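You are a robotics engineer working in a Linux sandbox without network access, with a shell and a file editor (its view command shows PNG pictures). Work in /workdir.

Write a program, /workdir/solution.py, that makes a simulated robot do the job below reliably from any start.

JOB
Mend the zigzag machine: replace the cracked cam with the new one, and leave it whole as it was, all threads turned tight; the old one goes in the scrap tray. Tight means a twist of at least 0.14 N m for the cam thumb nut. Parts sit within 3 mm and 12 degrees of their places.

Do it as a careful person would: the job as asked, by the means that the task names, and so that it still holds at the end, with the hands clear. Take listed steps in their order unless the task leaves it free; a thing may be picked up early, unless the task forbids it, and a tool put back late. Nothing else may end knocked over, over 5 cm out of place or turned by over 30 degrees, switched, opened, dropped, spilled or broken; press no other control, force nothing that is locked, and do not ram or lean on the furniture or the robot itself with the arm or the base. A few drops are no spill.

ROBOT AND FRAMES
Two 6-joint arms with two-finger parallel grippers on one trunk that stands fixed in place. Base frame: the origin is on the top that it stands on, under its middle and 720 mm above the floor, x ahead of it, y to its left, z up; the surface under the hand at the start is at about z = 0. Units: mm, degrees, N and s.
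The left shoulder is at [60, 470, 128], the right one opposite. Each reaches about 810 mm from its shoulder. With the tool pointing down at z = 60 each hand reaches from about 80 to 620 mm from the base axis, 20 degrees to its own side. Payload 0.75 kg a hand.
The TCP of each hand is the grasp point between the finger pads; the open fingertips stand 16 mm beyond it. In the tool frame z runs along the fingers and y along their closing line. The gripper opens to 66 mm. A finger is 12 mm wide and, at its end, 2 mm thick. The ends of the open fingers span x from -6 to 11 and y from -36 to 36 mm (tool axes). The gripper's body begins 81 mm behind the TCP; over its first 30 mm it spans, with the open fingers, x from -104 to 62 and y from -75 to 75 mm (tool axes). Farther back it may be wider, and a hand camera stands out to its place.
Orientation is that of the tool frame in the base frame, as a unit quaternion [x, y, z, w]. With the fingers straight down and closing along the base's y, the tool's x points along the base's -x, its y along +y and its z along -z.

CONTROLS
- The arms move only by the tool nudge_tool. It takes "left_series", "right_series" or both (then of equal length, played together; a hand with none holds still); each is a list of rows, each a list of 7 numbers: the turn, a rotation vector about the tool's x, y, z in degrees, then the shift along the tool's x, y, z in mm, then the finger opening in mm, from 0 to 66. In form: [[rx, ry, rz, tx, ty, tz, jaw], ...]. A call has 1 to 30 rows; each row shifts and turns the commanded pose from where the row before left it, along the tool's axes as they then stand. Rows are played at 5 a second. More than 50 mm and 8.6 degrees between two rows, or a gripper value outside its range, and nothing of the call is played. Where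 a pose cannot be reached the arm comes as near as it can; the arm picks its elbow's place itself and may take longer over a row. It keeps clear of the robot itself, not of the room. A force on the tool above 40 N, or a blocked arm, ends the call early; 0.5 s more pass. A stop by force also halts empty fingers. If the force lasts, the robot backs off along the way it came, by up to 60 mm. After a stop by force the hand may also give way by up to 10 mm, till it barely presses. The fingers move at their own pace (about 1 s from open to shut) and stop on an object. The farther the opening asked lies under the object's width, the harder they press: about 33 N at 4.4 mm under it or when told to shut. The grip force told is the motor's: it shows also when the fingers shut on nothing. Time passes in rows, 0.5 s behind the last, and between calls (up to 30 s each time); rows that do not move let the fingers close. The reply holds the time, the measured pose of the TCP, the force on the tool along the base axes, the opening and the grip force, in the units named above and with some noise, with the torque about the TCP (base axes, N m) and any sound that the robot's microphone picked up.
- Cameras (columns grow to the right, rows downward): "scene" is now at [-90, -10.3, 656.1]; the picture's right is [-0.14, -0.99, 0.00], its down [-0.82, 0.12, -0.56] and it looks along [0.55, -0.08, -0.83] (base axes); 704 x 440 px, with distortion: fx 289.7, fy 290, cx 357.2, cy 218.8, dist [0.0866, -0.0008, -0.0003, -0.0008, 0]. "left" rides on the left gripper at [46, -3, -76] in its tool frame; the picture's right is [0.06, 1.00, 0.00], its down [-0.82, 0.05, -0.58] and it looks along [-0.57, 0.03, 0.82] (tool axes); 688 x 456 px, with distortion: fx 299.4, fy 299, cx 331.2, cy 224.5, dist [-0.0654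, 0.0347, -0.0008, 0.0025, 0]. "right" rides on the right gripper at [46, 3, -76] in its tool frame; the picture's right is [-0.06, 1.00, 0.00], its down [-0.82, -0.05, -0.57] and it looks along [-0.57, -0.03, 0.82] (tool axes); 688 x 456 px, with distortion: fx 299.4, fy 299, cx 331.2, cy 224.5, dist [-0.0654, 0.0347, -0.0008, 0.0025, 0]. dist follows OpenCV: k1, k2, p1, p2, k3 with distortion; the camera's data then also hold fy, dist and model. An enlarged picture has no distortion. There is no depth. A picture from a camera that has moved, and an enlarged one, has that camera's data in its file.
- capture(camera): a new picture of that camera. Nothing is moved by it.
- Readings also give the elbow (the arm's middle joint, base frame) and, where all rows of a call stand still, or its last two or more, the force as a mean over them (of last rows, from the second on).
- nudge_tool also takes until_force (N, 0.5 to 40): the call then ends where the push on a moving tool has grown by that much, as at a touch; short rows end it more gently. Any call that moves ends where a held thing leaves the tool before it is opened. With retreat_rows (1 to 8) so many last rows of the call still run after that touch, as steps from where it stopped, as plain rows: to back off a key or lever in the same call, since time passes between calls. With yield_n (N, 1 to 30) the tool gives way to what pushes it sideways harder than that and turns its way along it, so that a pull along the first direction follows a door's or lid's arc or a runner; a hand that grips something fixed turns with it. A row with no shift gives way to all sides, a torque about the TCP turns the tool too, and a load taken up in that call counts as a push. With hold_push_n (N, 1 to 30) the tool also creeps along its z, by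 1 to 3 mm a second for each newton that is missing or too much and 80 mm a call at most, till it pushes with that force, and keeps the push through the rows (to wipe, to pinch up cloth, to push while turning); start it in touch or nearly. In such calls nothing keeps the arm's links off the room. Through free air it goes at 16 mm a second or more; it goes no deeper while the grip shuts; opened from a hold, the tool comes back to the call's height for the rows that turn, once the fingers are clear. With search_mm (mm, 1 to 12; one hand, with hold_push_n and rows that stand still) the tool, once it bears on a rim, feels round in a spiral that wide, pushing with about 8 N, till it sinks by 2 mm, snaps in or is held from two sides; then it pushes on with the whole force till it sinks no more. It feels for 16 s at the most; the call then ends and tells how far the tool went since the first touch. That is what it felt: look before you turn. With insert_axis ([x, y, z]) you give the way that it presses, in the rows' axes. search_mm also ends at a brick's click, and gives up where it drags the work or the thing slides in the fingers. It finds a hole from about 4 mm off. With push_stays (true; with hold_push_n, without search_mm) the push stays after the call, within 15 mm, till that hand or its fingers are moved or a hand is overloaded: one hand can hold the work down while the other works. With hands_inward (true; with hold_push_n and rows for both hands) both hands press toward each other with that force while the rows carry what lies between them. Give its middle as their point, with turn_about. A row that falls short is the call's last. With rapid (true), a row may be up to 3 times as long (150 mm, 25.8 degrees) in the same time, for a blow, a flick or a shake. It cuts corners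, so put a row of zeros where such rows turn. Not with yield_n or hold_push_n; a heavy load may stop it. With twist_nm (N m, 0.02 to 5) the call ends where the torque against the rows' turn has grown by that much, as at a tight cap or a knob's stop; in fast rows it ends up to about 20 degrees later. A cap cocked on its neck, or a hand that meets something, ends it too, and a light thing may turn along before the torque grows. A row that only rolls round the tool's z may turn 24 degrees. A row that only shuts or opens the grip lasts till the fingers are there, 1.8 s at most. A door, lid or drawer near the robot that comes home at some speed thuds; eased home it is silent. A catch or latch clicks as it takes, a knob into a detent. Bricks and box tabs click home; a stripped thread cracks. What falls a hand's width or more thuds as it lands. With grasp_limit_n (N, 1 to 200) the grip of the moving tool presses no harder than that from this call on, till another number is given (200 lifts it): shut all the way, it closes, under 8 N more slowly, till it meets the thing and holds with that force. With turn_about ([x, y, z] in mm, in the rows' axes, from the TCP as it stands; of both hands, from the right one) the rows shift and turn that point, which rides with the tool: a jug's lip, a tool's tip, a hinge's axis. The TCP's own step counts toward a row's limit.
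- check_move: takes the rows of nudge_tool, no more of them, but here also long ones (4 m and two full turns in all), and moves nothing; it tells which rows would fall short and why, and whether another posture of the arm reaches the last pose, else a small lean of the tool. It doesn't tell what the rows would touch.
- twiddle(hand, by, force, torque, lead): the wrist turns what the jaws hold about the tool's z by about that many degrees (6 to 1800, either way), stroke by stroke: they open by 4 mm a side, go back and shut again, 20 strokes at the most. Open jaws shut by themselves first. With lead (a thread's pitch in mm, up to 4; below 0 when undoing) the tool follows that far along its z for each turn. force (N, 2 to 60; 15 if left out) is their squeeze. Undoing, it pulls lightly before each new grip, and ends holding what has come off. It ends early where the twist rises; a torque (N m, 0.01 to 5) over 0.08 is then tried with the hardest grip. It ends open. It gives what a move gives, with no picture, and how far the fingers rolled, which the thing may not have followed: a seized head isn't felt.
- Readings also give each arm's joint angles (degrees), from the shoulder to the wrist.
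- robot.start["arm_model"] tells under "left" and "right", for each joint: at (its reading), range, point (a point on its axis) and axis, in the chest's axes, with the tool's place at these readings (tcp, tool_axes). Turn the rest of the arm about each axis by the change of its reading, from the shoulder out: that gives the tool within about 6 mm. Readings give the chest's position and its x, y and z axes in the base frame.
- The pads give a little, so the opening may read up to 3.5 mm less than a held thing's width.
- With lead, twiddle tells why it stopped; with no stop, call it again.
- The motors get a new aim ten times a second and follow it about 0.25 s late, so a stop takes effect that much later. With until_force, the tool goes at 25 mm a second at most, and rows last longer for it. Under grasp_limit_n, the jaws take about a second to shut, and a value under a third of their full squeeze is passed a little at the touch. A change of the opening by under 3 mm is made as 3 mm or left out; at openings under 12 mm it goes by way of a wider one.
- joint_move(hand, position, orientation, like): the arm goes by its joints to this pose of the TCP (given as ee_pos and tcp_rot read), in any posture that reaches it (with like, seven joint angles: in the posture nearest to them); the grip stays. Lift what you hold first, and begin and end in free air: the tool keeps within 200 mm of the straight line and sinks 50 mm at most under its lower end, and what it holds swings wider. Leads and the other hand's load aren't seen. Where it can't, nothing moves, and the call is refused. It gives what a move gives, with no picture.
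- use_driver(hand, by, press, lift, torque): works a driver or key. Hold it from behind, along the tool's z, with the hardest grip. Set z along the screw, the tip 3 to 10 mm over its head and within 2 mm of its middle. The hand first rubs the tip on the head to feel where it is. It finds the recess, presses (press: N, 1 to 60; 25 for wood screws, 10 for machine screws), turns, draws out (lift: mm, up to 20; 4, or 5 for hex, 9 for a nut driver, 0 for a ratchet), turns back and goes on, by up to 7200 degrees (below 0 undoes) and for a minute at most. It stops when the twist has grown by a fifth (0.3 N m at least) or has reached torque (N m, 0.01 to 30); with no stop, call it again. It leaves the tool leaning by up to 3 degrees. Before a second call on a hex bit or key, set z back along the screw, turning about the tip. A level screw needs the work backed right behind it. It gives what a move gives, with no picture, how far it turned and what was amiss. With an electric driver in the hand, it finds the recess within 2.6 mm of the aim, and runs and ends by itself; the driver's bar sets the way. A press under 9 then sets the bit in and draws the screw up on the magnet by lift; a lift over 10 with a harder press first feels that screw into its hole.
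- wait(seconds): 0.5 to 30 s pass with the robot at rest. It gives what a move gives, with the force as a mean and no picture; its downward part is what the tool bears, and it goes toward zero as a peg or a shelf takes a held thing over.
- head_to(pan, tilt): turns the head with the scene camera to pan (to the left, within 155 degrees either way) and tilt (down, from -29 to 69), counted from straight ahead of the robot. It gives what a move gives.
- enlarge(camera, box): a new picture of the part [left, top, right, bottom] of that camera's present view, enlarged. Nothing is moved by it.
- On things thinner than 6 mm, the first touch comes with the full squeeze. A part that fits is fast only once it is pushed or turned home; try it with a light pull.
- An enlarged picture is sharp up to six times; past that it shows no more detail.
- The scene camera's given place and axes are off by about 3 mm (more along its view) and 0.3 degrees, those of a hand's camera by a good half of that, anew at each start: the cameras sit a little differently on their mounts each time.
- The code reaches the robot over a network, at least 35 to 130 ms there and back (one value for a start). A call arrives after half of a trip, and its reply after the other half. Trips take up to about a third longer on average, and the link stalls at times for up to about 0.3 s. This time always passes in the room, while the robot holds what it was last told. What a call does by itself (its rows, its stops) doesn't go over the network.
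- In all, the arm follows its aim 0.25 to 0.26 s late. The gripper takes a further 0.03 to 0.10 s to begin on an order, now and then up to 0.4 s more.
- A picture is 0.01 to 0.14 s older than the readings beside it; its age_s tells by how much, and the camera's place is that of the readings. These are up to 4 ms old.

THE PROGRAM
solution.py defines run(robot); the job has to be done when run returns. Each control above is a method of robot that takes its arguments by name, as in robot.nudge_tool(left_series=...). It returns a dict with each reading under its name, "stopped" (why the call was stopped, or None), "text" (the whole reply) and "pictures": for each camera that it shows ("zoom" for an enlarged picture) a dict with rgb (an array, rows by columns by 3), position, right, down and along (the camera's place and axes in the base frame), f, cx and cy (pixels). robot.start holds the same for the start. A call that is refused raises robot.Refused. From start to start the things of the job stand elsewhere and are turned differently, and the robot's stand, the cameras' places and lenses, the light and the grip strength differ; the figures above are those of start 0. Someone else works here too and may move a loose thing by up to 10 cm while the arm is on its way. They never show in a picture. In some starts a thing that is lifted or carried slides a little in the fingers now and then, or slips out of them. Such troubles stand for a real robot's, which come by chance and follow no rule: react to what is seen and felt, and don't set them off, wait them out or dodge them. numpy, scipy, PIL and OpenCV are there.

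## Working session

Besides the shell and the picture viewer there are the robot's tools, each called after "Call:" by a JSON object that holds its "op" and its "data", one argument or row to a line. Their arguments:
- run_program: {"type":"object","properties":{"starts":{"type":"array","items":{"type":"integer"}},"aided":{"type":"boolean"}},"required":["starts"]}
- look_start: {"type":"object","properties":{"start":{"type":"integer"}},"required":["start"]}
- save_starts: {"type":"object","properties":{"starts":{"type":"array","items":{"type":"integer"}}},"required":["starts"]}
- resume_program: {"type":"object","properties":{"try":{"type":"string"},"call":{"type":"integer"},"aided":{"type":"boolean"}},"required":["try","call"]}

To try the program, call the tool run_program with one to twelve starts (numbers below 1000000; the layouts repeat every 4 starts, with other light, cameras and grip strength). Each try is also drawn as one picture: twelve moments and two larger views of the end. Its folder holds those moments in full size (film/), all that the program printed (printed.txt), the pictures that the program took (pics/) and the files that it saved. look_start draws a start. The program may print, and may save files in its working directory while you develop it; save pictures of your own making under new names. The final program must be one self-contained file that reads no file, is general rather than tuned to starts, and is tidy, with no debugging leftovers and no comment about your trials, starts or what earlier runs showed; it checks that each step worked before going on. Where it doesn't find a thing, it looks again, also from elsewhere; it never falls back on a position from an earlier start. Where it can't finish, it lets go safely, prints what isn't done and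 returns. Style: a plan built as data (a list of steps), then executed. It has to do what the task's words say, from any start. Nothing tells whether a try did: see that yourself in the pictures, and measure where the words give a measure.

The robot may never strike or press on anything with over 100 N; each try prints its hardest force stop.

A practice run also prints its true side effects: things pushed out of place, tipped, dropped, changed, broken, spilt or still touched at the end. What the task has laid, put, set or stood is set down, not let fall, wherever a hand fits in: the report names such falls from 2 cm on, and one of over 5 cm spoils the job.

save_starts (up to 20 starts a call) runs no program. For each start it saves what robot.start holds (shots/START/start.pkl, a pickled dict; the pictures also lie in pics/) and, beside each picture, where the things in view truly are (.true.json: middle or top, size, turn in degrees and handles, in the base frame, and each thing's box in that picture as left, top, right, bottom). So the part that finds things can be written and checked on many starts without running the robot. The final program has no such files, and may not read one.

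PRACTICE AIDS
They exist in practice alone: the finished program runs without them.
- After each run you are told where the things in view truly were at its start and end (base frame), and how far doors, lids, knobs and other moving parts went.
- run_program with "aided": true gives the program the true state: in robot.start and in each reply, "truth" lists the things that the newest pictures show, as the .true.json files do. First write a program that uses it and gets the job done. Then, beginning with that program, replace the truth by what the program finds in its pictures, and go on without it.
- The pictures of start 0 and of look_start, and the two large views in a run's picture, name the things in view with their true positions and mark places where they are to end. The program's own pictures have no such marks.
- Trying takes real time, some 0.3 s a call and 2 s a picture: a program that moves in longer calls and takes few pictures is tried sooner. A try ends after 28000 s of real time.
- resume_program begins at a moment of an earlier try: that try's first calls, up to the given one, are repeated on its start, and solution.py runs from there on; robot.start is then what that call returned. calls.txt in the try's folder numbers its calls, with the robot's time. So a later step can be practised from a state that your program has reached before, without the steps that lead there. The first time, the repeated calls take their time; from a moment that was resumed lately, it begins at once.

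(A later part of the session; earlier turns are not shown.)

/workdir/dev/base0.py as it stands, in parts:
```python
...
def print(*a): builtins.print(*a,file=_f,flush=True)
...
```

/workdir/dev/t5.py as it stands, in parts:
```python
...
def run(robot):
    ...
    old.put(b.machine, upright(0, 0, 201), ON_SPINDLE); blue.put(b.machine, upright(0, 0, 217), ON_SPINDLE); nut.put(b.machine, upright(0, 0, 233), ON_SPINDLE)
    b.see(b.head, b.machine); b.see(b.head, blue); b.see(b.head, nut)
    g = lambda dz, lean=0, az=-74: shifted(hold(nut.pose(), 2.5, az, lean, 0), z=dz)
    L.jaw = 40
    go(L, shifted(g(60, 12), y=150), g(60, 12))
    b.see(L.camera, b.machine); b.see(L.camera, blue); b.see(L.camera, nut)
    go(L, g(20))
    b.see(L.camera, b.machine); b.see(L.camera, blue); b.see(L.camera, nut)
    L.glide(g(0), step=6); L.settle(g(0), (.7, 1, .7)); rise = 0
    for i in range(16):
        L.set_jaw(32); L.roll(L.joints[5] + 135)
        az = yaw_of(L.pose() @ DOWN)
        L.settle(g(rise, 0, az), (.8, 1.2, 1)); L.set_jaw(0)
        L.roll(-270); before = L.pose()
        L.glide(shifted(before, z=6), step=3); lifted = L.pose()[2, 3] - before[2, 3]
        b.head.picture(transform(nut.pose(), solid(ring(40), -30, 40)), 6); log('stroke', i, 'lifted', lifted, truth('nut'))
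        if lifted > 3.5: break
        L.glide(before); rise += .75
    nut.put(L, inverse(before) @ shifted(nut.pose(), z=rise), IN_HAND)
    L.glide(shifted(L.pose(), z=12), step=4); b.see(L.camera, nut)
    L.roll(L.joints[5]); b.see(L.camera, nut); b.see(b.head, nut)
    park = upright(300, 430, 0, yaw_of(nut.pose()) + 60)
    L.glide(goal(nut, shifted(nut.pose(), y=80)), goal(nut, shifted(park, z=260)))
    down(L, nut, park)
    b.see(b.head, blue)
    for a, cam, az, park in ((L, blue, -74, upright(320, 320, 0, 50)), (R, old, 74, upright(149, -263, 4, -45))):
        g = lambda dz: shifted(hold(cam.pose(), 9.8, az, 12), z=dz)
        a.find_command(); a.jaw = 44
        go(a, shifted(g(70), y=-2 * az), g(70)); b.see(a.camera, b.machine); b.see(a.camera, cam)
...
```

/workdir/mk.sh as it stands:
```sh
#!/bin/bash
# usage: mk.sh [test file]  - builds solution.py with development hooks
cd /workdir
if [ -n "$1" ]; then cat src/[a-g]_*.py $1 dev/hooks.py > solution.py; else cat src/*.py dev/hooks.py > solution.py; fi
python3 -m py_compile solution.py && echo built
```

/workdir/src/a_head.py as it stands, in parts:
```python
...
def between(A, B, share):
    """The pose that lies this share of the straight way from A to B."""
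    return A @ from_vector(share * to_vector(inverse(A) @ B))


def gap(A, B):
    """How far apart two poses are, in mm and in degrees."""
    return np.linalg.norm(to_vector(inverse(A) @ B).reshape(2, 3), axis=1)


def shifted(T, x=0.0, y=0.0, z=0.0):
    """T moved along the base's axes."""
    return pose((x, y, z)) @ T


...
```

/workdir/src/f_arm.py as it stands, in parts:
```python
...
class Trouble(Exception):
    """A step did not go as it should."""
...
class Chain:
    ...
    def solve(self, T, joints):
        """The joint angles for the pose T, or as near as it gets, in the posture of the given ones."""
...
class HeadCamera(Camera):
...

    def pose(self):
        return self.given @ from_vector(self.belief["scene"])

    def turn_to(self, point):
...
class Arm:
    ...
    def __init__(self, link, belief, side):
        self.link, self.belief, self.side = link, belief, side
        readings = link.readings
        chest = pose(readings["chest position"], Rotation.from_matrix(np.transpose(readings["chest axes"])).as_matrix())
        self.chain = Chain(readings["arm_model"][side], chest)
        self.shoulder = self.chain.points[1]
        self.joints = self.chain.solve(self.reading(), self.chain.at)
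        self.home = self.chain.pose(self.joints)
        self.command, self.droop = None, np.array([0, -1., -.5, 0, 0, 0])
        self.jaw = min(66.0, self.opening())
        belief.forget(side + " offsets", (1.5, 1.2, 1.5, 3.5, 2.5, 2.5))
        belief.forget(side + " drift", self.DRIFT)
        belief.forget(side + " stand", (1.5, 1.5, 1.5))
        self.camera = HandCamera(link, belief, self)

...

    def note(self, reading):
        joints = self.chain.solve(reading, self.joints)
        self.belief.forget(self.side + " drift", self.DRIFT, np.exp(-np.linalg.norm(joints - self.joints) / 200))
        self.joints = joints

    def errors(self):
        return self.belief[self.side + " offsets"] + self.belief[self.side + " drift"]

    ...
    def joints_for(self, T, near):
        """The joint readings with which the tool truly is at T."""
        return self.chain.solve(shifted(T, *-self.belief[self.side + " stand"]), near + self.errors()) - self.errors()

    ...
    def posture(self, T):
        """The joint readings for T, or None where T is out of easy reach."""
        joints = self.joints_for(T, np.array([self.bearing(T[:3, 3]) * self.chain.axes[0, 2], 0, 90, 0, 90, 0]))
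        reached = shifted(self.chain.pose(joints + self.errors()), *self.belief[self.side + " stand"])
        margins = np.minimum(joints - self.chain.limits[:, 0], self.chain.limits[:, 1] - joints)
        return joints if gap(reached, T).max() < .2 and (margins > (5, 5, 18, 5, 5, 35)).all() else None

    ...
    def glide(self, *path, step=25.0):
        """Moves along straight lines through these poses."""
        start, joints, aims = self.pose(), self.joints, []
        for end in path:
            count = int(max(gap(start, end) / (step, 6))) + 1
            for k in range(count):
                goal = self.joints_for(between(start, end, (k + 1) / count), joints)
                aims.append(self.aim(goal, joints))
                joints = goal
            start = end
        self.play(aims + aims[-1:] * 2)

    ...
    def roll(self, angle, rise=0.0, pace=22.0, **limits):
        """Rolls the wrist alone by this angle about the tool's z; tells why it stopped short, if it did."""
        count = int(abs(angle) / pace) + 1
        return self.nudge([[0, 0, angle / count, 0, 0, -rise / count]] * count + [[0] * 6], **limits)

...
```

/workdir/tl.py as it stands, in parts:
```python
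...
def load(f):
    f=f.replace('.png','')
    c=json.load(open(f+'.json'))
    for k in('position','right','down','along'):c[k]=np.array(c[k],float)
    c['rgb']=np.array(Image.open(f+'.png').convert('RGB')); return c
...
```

View /workdir/start0/pics/000_scene.png

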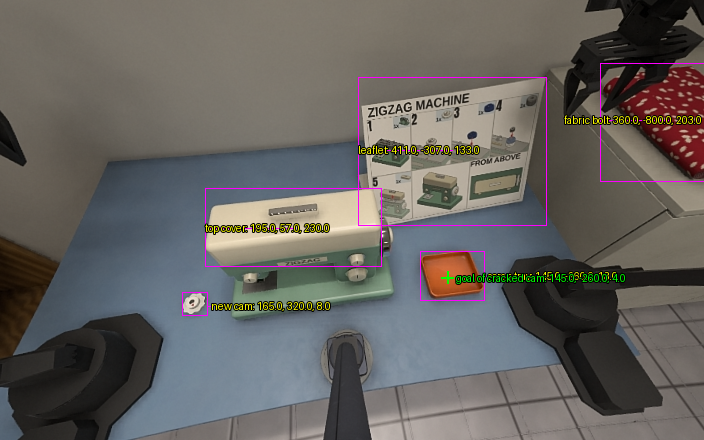

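```bash
cd /workdir && python3 - <<'E'
import re
s=open('src/f_arm.py').read()
s=s.replace('''        joints = self.chain.solve(reading, self.joints)
        self.belief.forget''','''        joints = self.chain.solve(reading, np.array(self.link.readings[self.side + "_joint angles"])[self.chain.turning])
        self.belief.forget''')
open('src/f_arm.py','w').write(s)
import pickle
c=pickle.load(open('runs/012_start1/calls.pkl','rb'))
for i in (56,57,58,59,60): print(c[i][0],{k:v for k,v in c[i][2].items() if k!='text' and k!='truth'})
print(c[58][2]['text'])
s=pickle.load(open('shots/0/start.pkl','rb'))
print(s['arm_model'])
E
cat runs/012_start1/printed.txt | tail -30
```

```text
nudge_tool {'stopped': None, 'clock': 77.8, 'left_ee_pos': [193.3, 0.3, 249.6], 'left_tcp_rot': [0.969, -0.248, 0.011, 0.003], 'left_contact_force': [-0.5, 4.7, -2.0], 'left_torque': [-0.14, 0.04, 0.07], 'left_opening': 31.5, 'left_grasp_force': 0.1, 'left_joint angles': [74.5, 29.2, 0.0, 43.7, -1.0, 106.2, -134.5], 'left_elbow': [112.9, 279.1, 360.9], 'right_ee_pos': [300.3, -469.3, 324.1], 'right_tcp_rot': [-0.004, 1.0, -0.001, -0.007], 'right_contact_force': [0.6, 0.2, 0.1], 'right_torque': [0.0, -0.01, 0.02], 'right_opening': 66.0, 'right_grasp_force': 0.0, 'right_joint angles': [0.2, -19.1, 0.0, 91.1, -0.1, 108.9, -0.3], 'right_elbow': [18.0, -470.0, 431.0], "left joints allow a turn about the tool's z of": [40.0, -310.0], 'chest position': [0.2, 0.1, 128.1], 'chest axes': [[1.0, 0.0, 0.0], [0.0, 1.0, 0.0], [0.0, 0.0, 1.0]], 'head pan, tilt': [10.3, 57.9]}
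nudge_tool {'stopped': None, 'clock': 79.1, 'left_ee_pos': [192.8, 0.3, 249.8], 'left_tcp_rot': [0.968, -0.25, 0.01, 0.001], 'left_contact_force': [-3.6, 10.6, 0.2], 'left_mean force': [-2.83, 10.17, -1.47], 'left_torque': [-0.39, -0.02, 0.11], 'left_opening': 20.2, 'left_grasp_force': 32.9, 'left_joint angles': [74.6, 29.3, 0.0, 43.4, -0.9, 106.5, -134.7], 'left_elbow': [112.9, 278.0, 359.9], 'right_ee_pos': [300.3, -469.3, 324.1], 'right_tcp_rot': [-0.004, 1.0, -0.001, -0.007], 'right_contact_force': [-0.6, 0.3, -0.3], 'right_mean force': [0.23, 0.09, -0.03], 'right_torque': [-0.01, 0.01, -0.02], 'right_opening': 66.0, 'right_grasp_force': 0.1, 'right_joint angles': [0.2, -19.1, 0.0, 91.1, -0.1, 108.9, -0.3], 'right_elbow': [18.0, -470.0, 431.0], "left joints allow a turn about the tool's z of": [40.0, -310.0], 'chest position': [0.2, 0.1, 128.1], 'chest axes': [[1.0, 0.0, 0.0], [0.0, 1.0, 0.0], [0.0, 0.0, 1.0]], 'head pan, tilt': [10.3, 57.9]}
nudge_tool {'stopped': None, 'clock': 82.5, 'left_ee_pos': [192.0, 0.2, 250.5], 'left_tcp_rot': [-0.502, 0.865, -0.012, 0.003], 'left_contact_force': [3.2, -11.7, 11.5], 'left_torque': [0.35, 0.17, -0.07], 'left_opening': 20.2, 'left_grasp_force': 33.1, 'left_joint angles': [74.6, 28.8, 0.0, 44.1, -0.6, 105.8, 134.7], 'left_elbow': [112.1, 280.0, 361.9], 'right_ee_pos': [300.3, -469.3, 324.1], 'right_tcp_rot': [-0.004, 1.0, -0.001, -0.007], 'right_contact_force': [0.3, -1.2, -0.1], 'right_torque': [0.02, 0.02, -0.04], 'right_opening': 66.0, 'right_grasp_force': 0.1, 'right_joint angles': [0.2, -19.1, 0.0, 91.1, -0.1, 108.9, -0.3], 'right_elbow': [18.0, -470.0, 431.0], "left joints allow a turn about the tool's z of": [310.0, -40.0], 'chest position': [0.2, 0.1, 128.1], 'chest axes': [[1.0, 0.0, 0.0], [0.0, 1.0, 0.0], [0.0, 0.0,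 1.0]], 'head pan, tilt': [10.3, 57.9]}
nudge_tool {'stopped': None, 'clock': 84.3, 'left_ee_pos': [192.4, 0.1, 250.6], 'left_tcp_rot': [0.77, -0.638, 0.011, 0.0], 'left_contact_force': [-4.7, 13.7, -1.7], 'left_torque': [0.0, -0.53, -0.09], 'left_opening': 20.2, 'left_grasp_force': 33.4, 'left_joint angles': [74.6, 29.1, 0.0, 43.6, -0.7, 106.2, 175.0], 'left_elbow': [112.9, 278.9, 360.8], 'left hand out of reach, approached as far as the arm can': 'row 6 (row 6: joint 6 at its end (1 is at the shoulder); short by 2.0 mm and 8.0 degrees)', 'right_ee_pos': [300.3, -469.3, 324.1], 'right_tcp_rot': [-0.004, 1.0, -0.001, -0.007], 'right_contact_force': [0.4, 0.1, -0.7], 'right_torque': [0.02, -0.02, -0.02], 'right_opening': 66.0, 'right_grasp_force': 0.1, 'right_joint angles': [0.2, -19.1, 0.0, 91.1, -0.1, 108.9, -0.3], 'right_elbow': [18.0, -470.0, 431.0], "left joints allow a turn about the tool's z of": [350.0, 0.0], 'chest position': [0.2, 0.1, 128.1], 'chest axes': [[1.0, 0.0, 0.0], [0.0, 1.0, 0.0], [0.0, 0.0, 1.0]], 'head pan, tilt': [10.3, 57.9]}
enlarge {'stopped': None, '5.41 times; it has an f, cx and cy of its own': ''}
clock: 82.5
left_ee_pos: [192.0, 0.2, 250.5]
left_tcp_rot: [-0.502, 0.865, -0.012, 0.003]
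left_contact_force: [3.2, -11.7, 11.5]
left_torque: [0.35, 0.17, -0.07]
left_opening: 20.2
left_grasp_force: 33.1
left_joint angles: [74.6, 28.8, 0.0, 44.1, -0.6, 105.8, 134.7]
left_elbow: [112.1, 280.0, 361.9]
right_ee_pos: [300.3, -469.3, 324.1]
right_tcp_rot: [-0.004, 1.0, -0.001, -0.007]
right_contact_force: [0.3, -1.2, -0.1]
right_torque: [0.02, 0.02, -0.04]
right_opening: 66.0
right_grasp_force: 0.1
right_joint angles: [0.2, -19.1, 0.0, 91.1, -0.1, 108.9, -0.3]
right_elbow: [18.0, -470.0, 431.0]
left joints allow a turn about the tool's z of: [310.0, -40.0]
chest position: [0.2, 0.1, 128.1]
chest axes: [[1.0, 0.0, 0.0], [0.0, 1.0, 0.0], [0.0, 0.0, 1.0]]
head pan, tilt: [10.3, 57.9]
{'left': {'at': [-0.35, -19.09, 0.01, 91.02, 0.07, 109.0, -0.28], 'range': [[-175.0, 175.0], [-104.0, 70.0], [0.0, 0.0], [2.0, 178.0], [-175.0, 175.0], [-105.0, 126.0], [-175.0, 175.0]], 'point': [[60.0, 470.0, -48.0], [60.0, 470.0, 0.0], [60.0, 470.0, 0.0], [18.2, 469.7, 303.0], [208.3, 470.9, 365.0], [303.4, 471.5, 396.0], [301.7, 471.4, 291.3]], 'axis': [[0.0, 0.0, -1.0], [-0.0061, 1.0, 0.0], [0.0, 0.0, 0.0], [-0.0061, 1.0, 0.0], [-0.9507, -0.0058, -0.3101], [-0.0058, 1.0, -0.0011], [0.0163, 0.0012, 0.9999]], 'slides': [False, False, False, False, False, False, False], 'tcp': [300.2, 471.2, 196.3], 'tool_axes': [[-0.9999, -0.0016, 0.0155], [-0.0017, 1.0, -0.0012], [-0.0155, -0.0012, -0.9999]]}, 'right': {'at': [0.26, -19.06, 0.0, 91.02, -0.08, 109.02, 0.2], 'range': [[-175.0, 175.0], [-104.0, 70.0], [0.0, 0.0], [2.0, 178.0], [-175.0, 175.0], [-105.0, 126.0], [-175.0, 175.0]], 'point': [[60.0, -470.0, -48.0], [60.0, -470.0, 0.0], [60.0, -470.0, 0.0], [18.3, -470.2, 303.0], [208.5, -469.3, 365.0], [303.6, -468.9, 396.0], [301.8, -469.1, 291.2]], 'axis': [[0.0, 0.0, 1.0], [-0.0045, 1.0,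 0.0], [0.0, 0.0, 0.0], [-0.0045, 1.0, 0.0], [0.9508, 0.0043, 0.3097], [-0.004, 1.0, -0.0014], [-0.017, -0.0014, -0.9999]], 'slides': [False, False, False, False, False, False, False], 'tcp': [300.3, -469.2, 196.2], 'tool_axes': [[-0.9999, 0.0002, 0.0162], [0.0002, 1.0, -0.0014], [-0.0162, -0.0014, -0.9999]]}}
", line 870, in run
    down(L, nut, park)
    ~~~~^^^^^^^^^^^^^^
  File "solution.py", line 832, in down
    a.glide(goal(t, shifted(park, z=5)), step=6); a.settle(goal(t, shifted(park, z=5)))
    ~~~~~~~^^^^^^^^^^^^^^^^^^^^^^^^^^^^^^^^^^^^^
  File "solution.py", line 935, in new
    r = old(self, *path, **k); R = self.link.readings; T = self.pose() @ TIPS; s = self.side
  File "solution.py", line 665, in glide
    self.play(aims + aims[-1:] * 2)
    ~~~~~~~~~^^^^^^^^^^^^^^^^^^^^^^
  File "solution.py", line 649, in play
    raise Trouble(f"the {self.side} arm was stopped: {stopped}")
<run_path>.Trouble: the left arm was stopped: stopped in row 11 (left hand): the force on the tool passed its limit at 59 N (the readings are from after the stop); the commanded pose is now the measured one
```

```bash
cd /workdir && python3 - <<'E'
s=open('src/f_arm.py').read()
s=s.replace('''    def note(self, reading):''','''    def wrist(self):
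        """How far the wrist is rolled about the tool's z."""
        return self.joints[5] * np.sign(self.chain.axes[5] @ self.chain.tool[:3, 2])

    def note(self, reading):''')
s=s.replace('''        reached = shifted(self.chain.pose(joints + self.errors()), *self.belief[self.side + " stand"])
        margins = np.minimum(joints - self.chain.limits[:, 0], self.chain.limits[:, 1] - joints)
        return joints if gap(reached, T).max() < .2''','''        margins = np.minimum(joints - self.chain.limits[:, 0], self.chain.limits[:, 1] - joints)
        return joints if gap(self.pose_at(joints), T).max() < .2''')
s=s.replace('''    def pose(self):
        return shifted(self.chain.pose(self.joints + self.errors()), *self.belief[self.side + " stand"])
''','''    def pose_at(self, joints):
        return shifted(self.chain.pose(joints + self.errors()), *self.belief[self.side + " stand"])

    def pose(self):
        return self.pose_at(self.joints)
''')
s=s.replace('''                goal = self.joints_for(between(start, end, (k + 1) / count), joints)
''','''                T = between(start, end, (k + 1) / count)
                goal = self.joints_for(T, joints)
                if gap(self.pose_at(goal), T).max() > 15:
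                    raise Trouble(f"the {self.side} arm does not reach {T[:3, 3].round()}")
''')
open('src/f_arm.py','w').write(s)
s=open('dev/t5.py').read()
s=s.replace("L.roll(L.joints[5] + 135)","L.roll(135 - L.wrist())").replace("L.roll(L.joints[5]);","L.roll(-L.wrist());").replace("(.8, 1.2, 1)","(1, 1.5, 1.2), 4").replace("(.7, 1, .7)","(1, 1.5, 1.2), 4")
open('dev/t5.py','w').write(s)
E
./mk.sh dev/t5.py
```

```text
built
```

Call:
{"op": "run_program", "data": {
  "starts": [1],
  "aided": true
}}

```text
start 1: the program ran to its end; ended at 349 s after 248 calls; force stops 0; side effects: none; picture: runs/013_start1/film.png
truly, at the start (base frame, mm): new cam middle [165.0, 320.0, 8.0], turned -65.0 degrees; top cover middle [195.0, 57.0, 230.0], turned -90.0 degrees; scrap tray top [145.0, -260.0, 4.0], turned -90.0 degrees; leaflet middle [425.0, -315.0, 133.0], turned -81.0 degrees; fabric bolt middle [360.0, -800.0, 203.0], turned -91.0 degrees; scrap tray middle [145.0, -260.0, 13.0], turned -90.0 degrees
truly, at the end (base frame, mm): new cam middle [165.0, 320.0, 8.0], turned -65.0 degrees; scallop cam middle [327.0, 316.0, 8.0], turned -39.0 degrees; top cover middle [462.0, 229.0, 40.0], turned -91.0 degrees; cam thumb nut middle [306.0, 429.0, 6.0], turned -162.0 degrees; cracked cam middle [151.0, -259.0, 12.0], turned -142.0 degrees; scrap tray top [145.0, -260.0, 4.0], turned -90.0 degrees; zigzag machine middle [195.0, 55.0, 122.0], turned -90.0 degrees; leaflet middle [425.0, -315.0, 133.0], turned -81.0 degrees; fabric bolt middle [360.0, -800.0, 203.0], turned -91.0 degrees; scrap tray middle [145.0, -260.0, 13.0], turned -90.0 degrees
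```

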